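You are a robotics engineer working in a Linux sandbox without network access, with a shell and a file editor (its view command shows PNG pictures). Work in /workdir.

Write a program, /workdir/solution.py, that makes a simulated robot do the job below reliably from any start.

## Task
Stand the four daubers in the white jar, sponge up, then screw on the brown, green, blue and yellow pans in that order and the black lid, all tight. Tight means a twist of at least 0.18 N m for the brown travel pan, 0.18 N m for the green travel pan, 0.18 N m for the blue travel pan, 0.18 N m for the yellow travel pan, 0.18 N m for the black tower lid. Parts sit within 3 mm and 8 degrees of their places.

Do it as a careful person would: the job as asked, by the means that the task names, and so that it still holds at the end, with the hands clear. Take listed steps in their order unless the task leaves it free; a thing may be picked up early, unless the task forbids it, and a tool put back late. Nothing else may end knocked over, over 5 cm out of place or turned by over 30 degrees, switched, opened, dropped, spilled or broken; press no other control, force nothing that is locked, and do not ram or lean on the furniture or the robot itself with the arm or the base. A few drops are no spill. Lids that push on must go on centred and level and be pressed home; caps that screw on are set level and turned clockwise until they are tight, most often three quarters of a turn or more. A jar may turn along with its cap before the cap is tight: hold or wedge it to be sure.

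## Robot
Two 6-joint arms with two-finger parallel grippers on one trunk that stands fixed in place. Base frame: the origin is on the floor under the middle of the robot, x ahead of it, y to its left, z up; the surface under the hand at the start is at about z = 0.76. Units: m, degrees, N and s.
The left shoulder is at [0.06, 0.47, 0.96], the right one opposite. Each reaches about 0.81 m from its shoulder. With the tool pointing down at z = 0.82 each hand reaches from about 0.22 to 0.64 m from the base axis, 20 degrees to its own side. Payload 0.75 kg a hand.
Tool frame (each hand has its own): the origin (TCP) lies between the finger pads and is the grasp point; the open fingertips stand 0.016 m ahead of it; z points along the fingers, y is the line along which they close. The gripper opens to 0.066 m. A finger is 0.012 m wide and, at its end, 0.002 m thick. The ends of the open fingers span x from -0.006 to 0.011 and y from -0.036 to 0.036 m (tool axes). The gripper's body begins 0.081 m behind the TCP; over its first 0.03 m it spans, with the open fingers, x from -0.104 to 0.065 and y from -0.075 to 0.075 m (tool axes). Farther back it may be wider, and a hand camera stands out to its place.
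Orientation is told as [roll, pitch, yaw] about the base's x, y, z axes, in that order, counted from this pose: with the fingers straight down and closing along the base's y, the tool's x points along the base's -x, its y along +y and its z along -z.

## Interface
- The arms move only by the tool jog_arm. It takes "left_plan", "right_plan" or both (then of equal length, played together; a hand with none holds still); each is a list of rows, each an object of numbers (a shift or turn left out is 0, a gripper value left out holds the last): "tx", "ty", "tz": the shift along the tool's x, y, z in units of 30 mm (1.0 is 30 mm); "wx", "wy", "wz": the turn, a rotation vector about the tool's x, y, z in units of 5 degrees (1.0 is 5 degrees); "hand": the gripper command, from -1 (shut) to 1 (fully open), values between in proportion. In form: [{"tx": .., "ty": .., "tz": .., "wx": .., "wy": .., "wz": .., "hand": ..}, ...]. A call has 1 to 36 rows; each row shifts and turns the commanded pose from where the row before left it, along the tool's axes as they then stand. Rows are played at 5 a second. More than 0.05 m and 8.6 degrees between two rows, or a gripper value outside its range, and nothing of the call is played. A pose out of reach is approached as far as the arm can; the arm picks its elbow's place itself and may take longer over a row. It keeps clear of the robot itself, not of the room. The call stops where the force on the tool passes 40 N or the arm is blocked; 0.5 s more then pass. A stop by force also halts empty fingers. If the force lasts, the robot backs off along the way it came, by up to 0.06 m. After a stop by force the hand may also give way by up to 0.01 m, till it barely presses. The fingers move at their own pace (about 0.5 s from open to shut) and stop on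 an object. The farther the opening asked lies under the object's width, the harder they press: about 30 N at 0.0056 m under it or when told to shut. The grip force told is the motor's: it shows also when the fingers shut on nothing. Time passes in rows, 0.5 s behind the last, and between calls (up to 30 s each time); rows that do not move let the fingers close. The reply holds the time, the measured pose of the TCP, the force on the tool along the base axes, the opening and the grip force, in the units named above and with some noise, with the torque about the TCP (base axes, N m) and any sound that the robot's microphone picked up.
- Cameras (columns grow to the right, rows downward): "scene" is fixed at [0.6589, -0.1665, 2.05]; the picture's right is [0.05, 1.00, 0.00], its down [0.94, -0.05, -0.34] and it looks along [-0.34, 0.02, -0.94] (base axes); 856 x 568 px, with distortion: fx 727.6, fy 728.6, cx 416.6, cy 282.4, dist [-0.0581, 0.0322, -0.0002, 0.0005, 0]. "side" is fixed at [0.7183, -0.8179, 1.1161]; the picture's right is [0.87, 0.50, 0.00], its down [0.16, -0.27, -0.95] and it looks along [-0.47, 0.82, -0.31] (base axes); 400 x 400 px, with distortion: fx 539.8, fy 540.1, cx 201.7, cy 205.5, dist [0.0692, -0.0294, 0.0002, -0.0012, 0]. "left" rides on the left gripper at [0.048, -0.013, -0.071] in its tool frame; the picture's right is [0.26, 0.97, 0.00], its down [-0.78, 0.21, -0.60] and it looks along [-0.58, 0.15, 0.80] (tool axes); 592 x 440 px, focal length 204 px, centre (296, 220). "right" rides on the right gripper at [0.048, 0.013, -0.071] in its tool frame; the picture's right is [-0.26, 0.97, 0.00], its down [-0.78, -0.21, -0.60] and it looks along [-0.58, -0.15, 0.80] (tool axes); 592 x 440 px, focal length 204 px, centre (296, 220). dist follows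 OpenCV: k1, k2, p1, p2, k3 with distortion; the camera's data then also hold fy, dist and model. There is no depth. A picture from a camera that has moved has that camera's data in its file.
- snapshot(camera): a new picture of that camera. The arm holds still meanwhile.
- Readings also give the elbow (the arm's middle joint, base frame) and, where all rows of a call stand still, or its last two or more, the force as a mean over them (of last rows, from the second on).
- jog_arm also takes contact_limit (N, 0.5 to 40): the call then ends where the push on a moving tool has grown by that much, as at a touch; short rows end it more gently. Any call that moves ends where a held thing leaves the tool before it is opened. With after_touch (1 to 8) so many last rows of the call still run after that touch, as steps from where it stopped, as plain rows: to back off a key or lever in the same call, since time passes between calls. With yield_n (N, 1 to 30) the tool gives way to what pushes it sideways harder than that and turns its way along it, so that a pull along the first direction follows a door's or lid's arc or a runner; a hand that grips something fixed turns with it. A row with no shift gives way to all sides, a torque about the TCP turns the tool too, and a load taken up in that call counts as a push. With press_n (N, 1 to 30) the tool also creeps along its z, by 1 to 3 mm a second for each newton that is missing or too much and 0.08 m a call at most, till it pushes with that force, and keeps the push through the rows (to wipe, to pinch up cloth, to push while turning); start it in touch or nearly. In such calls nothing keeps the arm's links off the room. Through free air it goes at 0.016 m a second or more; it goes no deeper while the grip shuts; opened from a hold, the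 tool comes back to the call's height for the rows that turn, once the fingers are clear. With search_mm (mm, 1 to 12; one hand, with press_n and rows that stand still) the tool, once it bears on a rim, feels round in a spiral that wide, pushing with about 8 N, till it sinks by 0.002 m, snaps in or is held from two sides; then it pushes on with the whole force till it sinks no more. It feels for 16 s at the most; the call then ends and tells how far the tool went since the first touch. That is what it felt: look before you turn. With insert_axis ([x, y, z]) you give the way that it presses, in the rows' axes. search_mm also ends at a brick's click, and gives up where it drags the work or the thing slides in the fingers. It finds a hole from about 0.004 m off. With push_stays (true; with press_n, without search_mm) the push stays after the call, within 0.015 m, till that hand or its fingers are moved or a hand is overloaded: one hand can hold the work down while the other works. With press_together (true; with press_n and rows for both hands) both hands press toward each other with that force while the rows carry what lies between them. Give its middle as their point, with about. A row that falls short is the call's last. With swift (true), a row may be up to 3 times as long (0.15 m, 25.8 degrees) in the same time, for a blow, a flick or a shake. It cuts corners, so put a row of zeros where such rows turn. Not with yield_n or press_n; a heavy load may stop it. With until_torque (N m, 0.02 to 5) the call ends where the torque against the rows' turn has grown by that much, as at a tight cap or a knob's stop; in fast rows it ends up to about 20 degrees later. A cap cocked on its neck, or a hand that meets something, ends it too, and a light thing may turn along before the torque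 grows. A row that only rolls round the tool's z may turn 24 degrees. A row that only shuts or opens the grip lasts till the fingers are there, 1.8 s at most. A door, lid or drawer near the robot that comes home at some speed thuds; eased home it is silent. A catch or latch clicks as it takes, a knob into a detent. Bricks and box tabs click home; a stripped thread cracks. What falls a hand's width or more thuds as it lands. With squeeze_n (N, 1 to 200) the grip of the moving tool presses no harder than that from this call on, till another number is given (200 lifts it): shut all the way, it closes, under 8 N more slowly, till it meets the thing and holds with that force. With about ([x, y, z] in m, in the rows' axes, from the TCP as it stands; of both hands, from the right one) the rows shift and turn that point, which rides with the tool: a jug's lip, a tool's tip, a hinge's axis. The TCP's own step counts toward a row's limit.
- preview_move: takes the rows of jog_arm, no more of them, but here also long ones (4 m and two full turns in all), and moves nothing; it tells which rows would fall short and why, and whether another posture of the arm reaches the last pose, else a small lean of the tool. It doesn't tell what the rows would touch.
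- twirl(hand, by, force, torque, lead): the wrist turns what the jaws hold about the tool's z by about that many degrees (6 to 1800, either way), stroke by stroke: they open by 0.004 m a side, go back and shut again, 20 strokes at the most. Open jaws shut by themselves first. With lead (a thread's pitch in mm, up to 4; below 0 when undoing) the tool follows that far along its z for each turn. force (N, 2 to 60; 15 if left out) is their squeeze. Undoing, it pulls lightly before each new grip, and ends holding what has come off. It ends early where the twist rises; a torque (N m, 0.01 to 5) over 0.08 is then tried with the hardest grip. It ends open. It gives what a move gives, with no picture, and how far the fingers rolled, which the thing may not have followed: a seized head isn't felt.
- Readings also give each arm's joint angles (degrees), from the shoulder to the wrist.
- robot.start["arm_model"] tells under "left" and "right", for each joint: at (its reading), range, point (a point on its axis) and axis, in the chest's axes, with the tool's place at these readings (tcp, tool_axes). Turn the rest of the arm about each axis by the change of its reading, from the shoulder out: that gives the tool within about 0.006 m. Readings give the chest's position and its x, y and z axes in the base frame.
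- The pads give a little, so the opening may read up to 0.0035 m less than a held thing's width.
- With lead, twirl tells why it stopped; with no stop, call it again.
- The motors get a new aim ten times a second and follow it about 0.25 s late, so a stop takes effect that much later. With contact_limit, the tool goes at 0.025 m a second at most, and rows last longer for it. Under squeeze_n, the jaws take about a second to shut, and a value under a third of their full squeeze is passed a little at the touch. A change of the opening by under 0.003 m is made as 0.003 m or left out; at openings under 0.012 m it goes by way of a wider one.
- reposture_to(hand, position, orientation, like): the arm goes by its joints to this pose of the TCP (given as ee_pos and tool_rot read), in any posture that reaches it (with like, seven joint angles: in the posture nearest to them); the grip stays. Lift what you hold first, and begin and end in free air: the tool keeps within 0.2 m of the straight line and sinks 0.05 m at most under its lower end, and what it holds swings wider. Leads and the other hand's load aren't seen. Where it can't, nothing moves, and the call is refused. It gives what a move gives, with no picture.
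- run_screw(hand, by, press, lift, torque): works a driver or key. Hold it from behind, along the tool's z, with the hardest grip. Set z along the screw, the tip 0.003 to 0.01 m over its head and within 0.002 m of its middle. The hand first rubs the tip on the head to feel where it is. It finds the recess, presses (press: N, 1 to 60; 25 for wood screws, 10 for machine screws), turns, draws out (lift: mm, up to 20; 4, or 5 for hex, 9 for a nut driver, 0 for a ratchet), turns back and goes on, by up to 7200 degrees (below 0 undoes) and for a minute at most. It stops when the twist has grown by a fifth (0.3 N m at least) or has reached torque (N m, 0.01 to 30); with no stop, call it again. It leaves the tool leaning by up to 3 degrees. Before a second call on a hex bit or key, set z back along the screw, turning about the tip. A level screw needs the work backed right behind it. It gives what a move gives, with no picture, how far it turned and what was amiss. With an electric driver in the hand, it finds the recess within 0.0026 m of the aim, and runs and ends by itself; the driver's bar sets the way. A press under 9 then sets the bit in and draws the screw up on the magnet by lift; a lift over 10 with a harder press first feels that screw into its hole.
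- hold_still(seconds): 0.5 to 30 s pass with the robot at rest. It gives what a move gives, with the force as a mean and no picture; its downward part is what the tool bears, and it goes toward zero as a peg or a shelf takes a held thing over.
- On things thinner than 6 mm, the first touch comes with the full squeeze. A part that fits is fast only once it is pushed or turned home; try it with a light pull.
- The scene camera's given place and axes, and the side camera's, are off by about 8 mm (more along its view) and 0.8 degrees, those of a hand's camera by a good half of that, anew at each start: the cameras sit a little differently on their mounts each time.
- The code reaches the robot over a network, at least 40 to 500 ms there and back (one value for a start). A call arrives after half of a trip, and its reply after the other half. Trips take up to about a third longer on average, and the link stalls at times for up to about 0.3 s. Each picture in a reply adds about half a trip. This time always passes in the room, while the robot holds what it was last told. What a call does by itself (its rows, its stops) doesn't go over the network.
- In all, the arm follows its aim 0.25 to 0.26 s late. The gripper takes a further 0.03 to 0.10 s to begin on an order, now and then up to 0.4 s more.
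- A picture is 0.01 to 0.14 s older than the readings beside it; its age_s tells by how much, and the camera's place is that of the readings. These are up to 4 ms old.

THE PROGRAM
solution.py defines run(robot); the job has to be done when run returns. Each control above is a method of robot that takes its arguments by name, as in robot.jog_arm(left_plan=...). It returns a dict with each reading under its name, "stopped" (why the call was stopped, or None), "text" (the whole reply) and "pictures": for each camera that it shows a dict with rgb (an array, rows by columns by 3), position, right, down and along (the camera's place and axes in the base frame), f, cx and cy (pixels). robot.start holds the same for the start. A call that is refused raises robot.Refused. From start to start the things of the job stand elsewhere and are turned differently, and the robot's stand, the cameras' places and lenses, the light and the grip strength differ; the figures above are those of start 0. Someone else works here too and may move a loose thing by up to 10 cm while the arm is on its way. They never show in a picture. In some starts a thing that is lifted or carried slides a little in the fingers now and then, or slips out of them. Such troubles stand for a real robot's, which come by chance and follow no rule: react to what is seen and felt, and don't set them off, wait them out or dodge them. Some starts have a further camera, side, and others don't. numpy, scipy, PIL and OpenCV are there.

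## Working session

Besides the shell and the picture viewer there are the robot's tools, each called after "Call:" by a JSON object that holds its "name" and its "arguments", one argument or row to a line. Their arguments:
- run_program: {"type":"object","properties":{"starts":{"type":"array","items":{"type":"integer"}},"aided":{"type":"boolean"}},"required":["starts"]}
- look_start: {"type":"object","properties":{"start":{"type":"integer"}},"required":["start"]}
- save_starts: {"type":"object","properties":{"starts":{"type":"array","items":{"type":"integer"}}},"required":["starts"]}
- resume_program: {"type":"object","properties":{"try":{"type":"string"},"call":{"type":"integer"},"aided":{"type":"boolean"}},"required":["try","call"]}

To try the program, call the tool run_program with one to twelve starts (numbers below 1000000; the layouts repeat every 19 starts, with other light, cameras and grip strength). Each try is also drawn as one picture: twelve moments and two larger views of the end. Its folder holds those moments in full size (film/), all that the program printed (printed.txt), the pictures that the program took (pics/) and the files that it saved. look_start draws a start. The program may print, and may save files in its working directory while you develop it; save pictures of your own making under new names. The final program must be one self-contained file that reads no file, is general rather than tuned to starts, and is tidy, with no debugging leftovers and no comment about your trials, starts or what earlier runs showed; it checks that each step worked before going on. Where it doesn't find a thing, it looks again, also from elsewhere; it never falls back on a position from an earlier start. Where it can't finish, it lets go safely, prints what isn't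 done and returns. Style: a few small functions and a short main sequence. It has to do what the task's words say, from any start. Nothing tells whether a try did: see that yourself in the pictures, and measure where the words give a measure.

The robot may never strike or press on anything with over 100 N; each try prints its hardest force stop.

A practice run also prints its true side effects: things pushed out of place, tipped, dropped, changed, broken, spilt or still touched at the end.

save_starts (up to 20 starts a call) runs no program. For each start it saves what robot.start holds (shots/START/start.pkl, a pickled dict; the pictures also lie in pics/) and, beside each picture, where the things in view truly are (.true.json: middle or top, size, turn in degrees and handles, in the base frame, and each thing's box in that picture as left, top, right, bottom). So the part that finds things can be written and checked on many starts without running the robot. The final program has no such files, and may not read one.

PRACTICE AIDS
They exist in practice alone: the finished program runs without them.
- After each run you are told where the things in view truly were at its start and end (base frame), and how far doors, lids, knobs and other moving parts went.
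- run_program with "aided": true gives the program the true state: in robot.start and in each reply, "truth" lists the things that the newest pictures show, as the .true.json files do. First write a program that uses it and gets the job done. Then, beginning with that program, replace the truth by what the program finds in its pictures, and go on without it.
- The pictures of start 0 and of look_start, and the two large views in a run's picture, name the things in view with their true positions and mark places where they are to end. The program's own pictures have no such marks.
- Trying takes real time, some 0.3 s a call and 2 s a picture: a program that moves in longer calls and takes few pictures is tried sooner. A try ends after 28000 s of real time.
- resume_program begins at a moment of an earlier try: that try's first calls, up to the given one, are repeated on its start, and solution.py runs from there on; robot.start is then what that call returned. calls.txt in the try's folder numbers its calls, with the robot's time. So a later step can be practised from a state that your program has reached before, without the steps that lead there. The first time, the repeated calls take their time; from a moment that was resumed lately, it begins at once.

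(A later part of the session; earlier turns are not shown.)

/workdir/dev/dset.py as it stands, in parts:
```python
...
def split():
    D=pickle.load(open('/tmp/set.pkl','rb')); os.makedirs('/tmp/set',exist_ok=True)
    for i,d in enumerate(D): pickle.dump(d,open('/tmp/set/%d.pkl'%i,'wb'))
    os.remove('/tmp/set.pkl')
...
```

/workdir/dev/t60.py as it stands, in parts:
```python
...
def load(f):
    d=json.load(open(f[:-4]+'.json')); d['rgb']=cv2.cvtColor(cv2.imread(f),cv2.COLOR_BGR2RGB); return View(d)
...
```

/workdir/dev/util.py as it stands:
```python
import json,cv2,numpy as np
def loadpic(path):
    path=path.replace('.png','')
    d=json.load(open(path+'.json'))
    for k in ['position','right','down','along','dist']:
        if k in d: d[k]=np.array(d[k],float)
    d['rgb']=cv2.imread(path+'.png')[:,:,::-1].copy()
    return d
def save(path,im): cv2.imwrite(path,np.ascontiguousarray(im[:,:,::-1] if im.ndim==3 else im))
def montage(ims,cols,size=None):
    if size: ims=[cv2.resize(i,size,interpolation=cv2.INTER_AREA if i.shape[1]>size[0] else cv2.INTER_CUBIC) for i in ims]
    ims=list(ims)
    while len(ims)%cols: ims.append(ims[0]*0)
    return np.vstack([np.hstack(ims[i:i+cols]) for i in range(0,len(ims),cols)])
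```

```bash
cd /workdir; md5sum solution.py runs/064_start310/solution.py runs/065_start331/solution.py; cat dev/t56.py; ls runs/065_start329/pics | head -20; ls runs/065_start329/pics | wc -l; head -30 runs/065_start329/calls.txt | cut -c1-200; grep -c . runs/065_start329/calls.txt; grep -H Trouble runs/064_*/printed.txt runs/065_*/printed.txt
```

```text
38621269b5a23e6b4e87370ef1256055  solution.py
38621269b5a23e6b4e87370ef1256055  runs/064_start310/solution.py
38621269b5a23e6b4e87370ef1256055  runs/065_start331/solution.py
import sys,cv2,numpy as np,glob
from util import *
run=sys.argv[1]; ims=[]
for n in sys.argv[2:]:
    f=glob.glob('/workdir/runs/%s/pics/%03d_*.png'%(run,int(n)))[0]
    im=cv2.cvtColor(cv2.imread(f),cv2.COLOR_BGR2RGB); im=cv2.resize(im,(480,356)); im=np.clip(255*(im/255.)**.8,0,255).astype('u1'); cv2.putText(im,f.split('/')[-1],(3,14),0,.5,(255,255,0)); ims.append(im)
save('/tmp/a.png',montage(ims,min(3,len(ims))))
000_left.json
000_left.png
000_right.json
000_right.png
000_scene.json
000_scene.png
000_side.json
000_side.png
004_scene.json
004_scene.png
008_left.json
008_left.png
012_left.json
012_left.png
015_left.json
015_left.png
020_right.json
020_right.png
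024_right.json
024_right.png
268
1 3.6 s jog_arm
2 7.2 s jog_arm
3 7.3 s snapshot
4 12.9 s jog_arm
5 13.9 s hold_still
6 14.0 s snapshot
7 17.2 s jog_arm
8 18.3 s hold_still
9 18.4 s snapshot
10 22.0 s jog_arm
11 23.1 s hold_still
12 23.2 s snapshot
13 27.4 s jog_arm
14 30.6 s jog_arm
15 31.7 s hold_still
16 31.8 s snapshot
17 35.0 s jog_arm
18 36.1 s hold_still
19 36.2 s snapshot
20 39.8 s jog_arm
21 40.9 s hold_still
22 41.0 s snapshot
23 44.6 s jog_arm
24 44.7 s snapshot
25 47.6 s jog_arm
26 54.2 s jog_arm
27 55.3 s hold_still
28 55.4 s snapshot
29 57.4 s jog_arm
30 58.8 s jog_arm
928
runs/064_start310/printed.txt:Trouble: the dauber is not where it was
runs/064_start310/printed.txt:Trouble: the brown is held askew
runs/064_start312/printed.txt:Trouble: the green has slipped in the fingers
runs/064_start313/printed.txt:Trouble: the dauber is not where it was
runs/064_start314/printed.txt:Trouble: the dauber is not where it was
runs/064_start317/printed.txt:Trouble: the dauber is not where it was
runs/064_start319/printed.txt:Trouble: the yellow has slipped in the fingers
runs/064_start320/printed.txt:Trouble: the dauber is not where it was
runs/065_start329/printed.txt:Trouble: the dauber is not where it was
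runs/065_start329/printed.txt:Trouble: the brown is held askew
runs/065_start329/printed.txt:Trouble: the green has slipped in the fingers
runs/065_start329/printed.txt:Trouble: the green has slipped in the fingers
runs/065_start329/printed.txt:Trouble: the lid has slipped in the fingers
```

View /workdir/runs/065_start329/film.png

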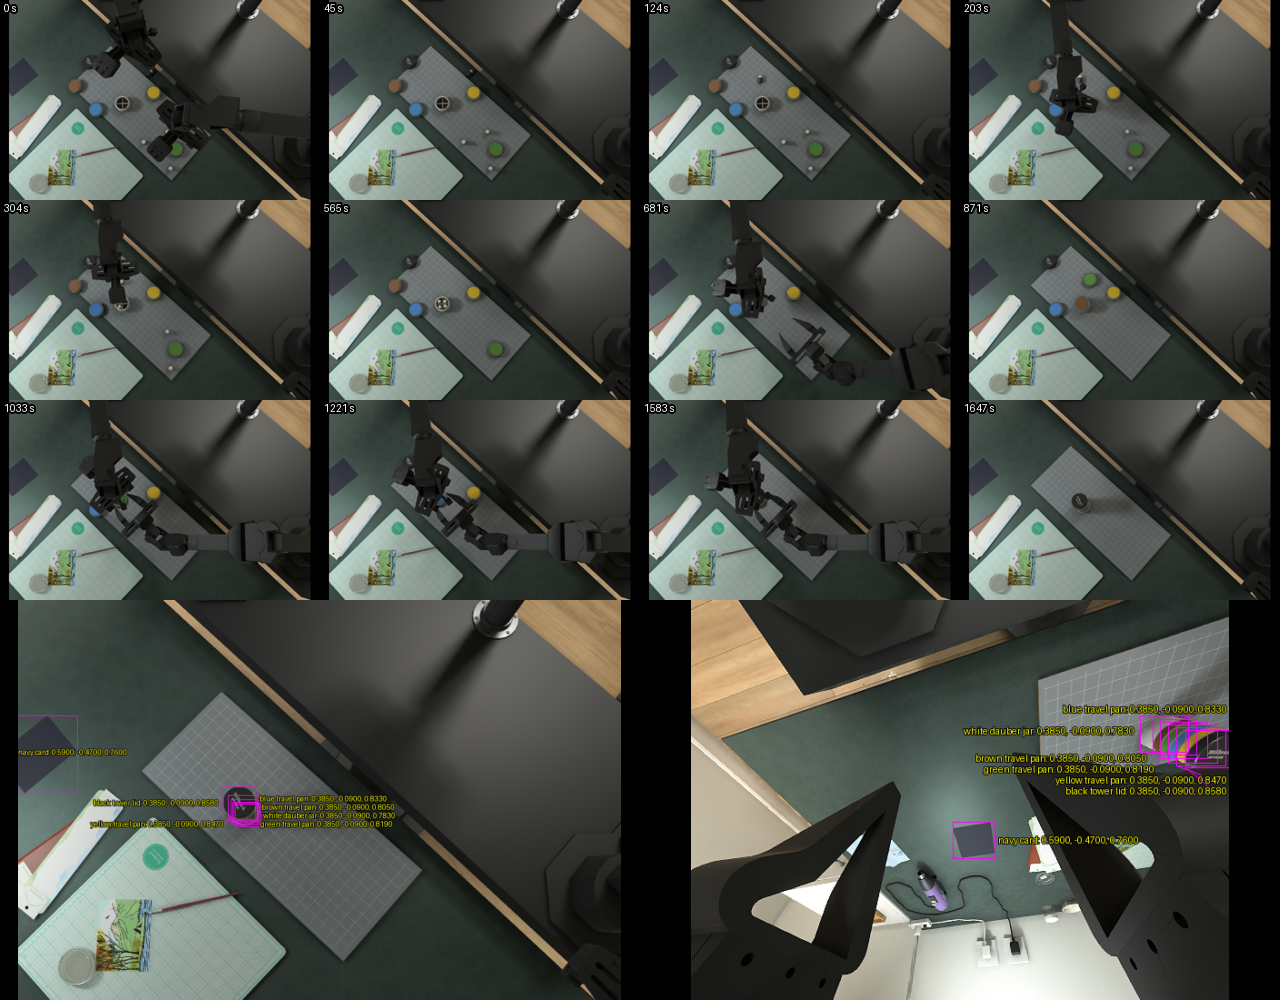

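```bash
cd /workdir; cat runs/065_start329/pics/024_right.json; cat > dev/t70.py <<'EOF'
import glob, json, cv2, numpy as np, os
tiles = []
for run in sorted(glob.glob('/workdir/runs/06[45]_start*')):
    files = sorted(glob.glob(run + '/pics/*.png'), key=lambda f: int(os.path.basename(f).split('_')[0]))
    ends = []
    for a, b in zip(files, files[1:]):
        if a.endswith('_right.png') and b.endswith('_scene.png'):
            d = json.load(open(a[:-4] + '.json'))
            ends.append((a, d))
    best = None
    for a, d in ends:
        p = np.array(d['position']); R = np.array([d['right'], d['down'], d['along']])
        q = R @ np.array([0, 0, -1.0]); u = q[:2] / q[2] * d['f'] + [d['cx'], d['cy']]
        im = cv2.imread(a)
        x, y = int(u[0]), int(u[1])
        pad = cv2.copyMakeBorder(im, 300, 300, 300, 300, cv2.BORDER_CONSTANT)
        crop = pad[y + 300 - 90:y + 300 + 90, x + 300 - 90:x + 300 + 90]
        if crop.shape[:2] != (180, 180): continue
        if 0.915 < p[2] < 0.941: best = (a, crop, p[2])
    a, crop, z = best
    crop = cv2.resize(np.clip(255 * (crop / 255.) ** .8, 0, 255).astype('u1'), (230, 230))
    cv2.putText(crop, run[-3:] + ' ' + os.path.basename(a)[:-10], (3, 14), 0, .5, (0, 255, 255))
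    tiles.append(crop)
while len(tiles) % 6: tiles.append(np.zeros_like(tiles[0]))
cv2.imwrite('/tmp/sponges.png', np.vstack([np.hstack(tiles[i:i + 6]) for i in range(0, len(tiles), 6)]))
EOF
python dev/t70.py
```

```text
{"position": [0.2951, -0.2779, 0.9568], "right": [-0.8847, 0.4661, 0.0042], "down": [0.3763, 0.7087, 0.5967], "along": [0.2751, 0.5295, -0.8024], "f": 203.9, "cx": 296.0, "cy": 220.0, "age_s": 0.109}
```

View /tmp/sponges.png

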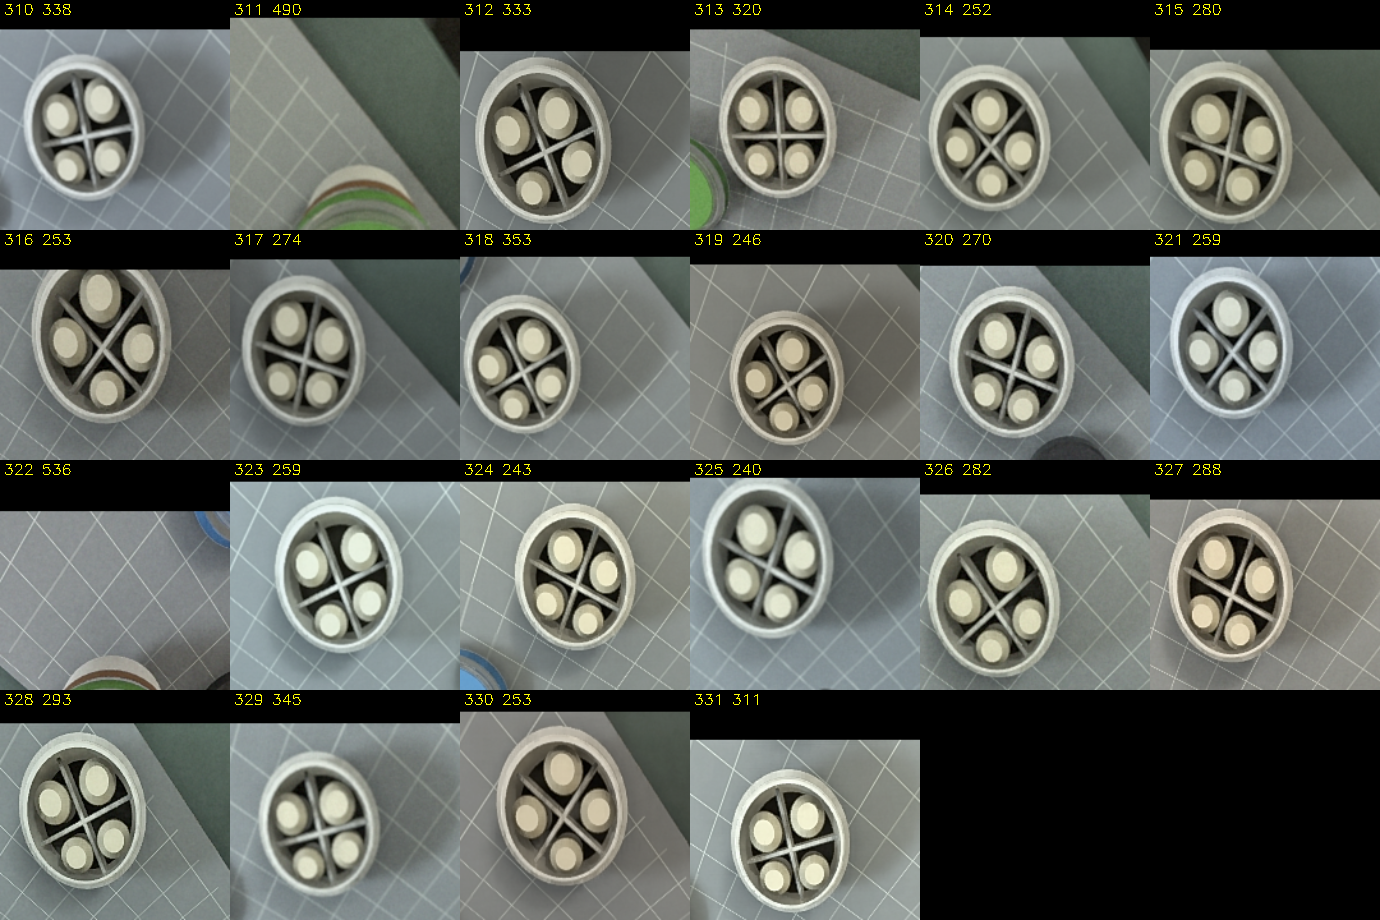

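```bash
cd /workdir; cat > dev/t71.py <<'EOF'
import glob, json, cv2, numpy as np, os
rows = []
for run in ('/workdir/runs/064_start311', '/workdir/runs/065_start322'):
    files = sorted(glob.glob(run + '/pics/*.png'), key=lambda f: int(os.path.basename(f).split('_')[0]))
    tiles = []
    for a, b in zip(files, files[1:]):
        if a.endswith('_right.png') and b.endswith('_scene.png'):
            im = cv2.imread(a)[0:260, 150:450]
            im = cv2.resize(np.clip(255 * (im / 255.) ** .8, 0, 255).astype('u1'), (230, 200))
            cv2.putText(im, run[-3:] + ' ' + os.path.basename(a)[:-10], (3, 14), 0, .5, (0, 255, 255))
            tiles.append(im)
    tiles = (tiles + [np.zeros_like(tiles[0])] * 12)[:12]
    rows += [np.hstack(tiles[:6]), np.hstack(tiles[6:])]
cv2.imwrite('/tmp/two.png', np.vstack(rows))
EOF
python dev/t71.py; cat runs/06[45]_*/printed.txt | grep -o 'against [0-9.]*' | sort | head -2; cat runs/06[45]_*/printed.txt | grep -c '^Tight'; md5sum solution.py
```

```text
against 0.34
against 0.34
110
38621269b5a23e6b4e87370ef1256055  solution.py
```

View /tmp/two.png

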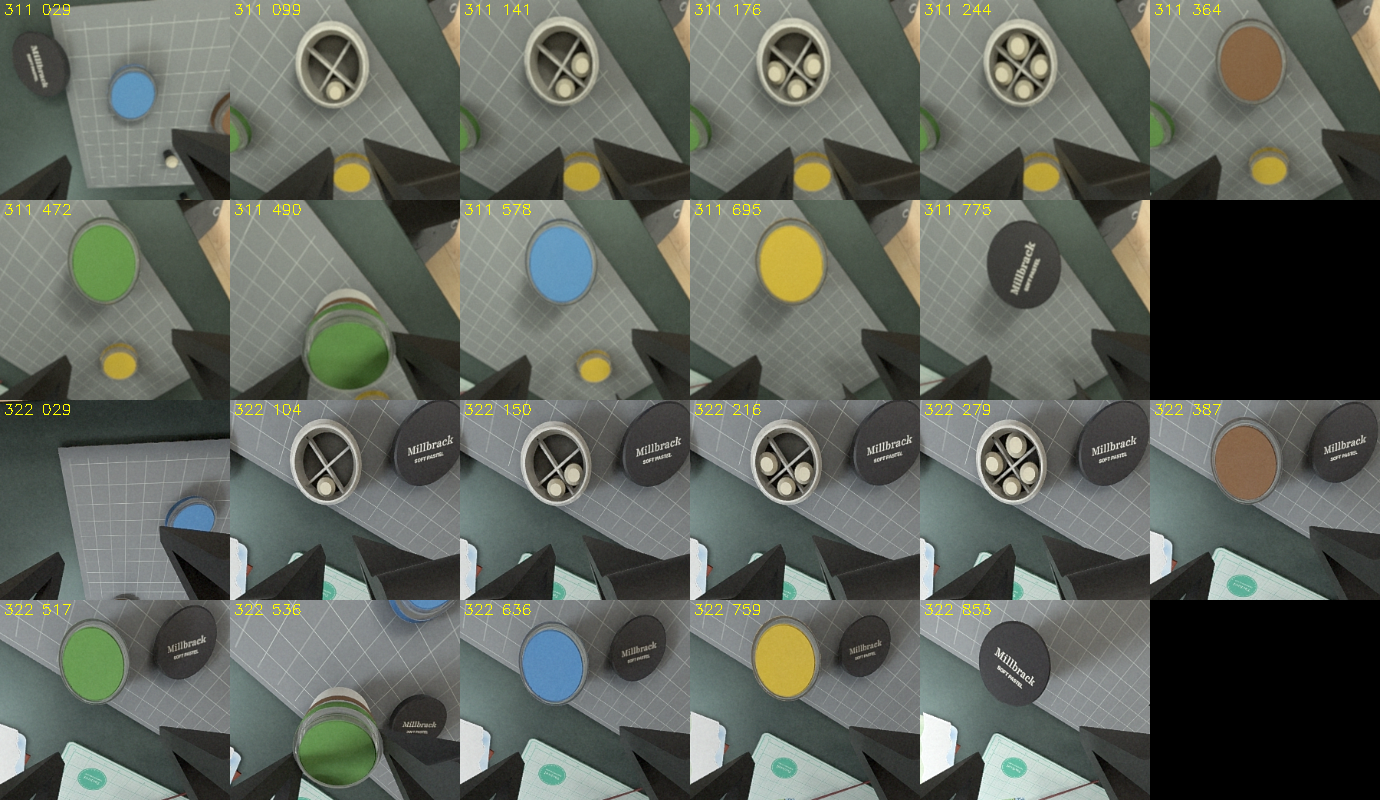

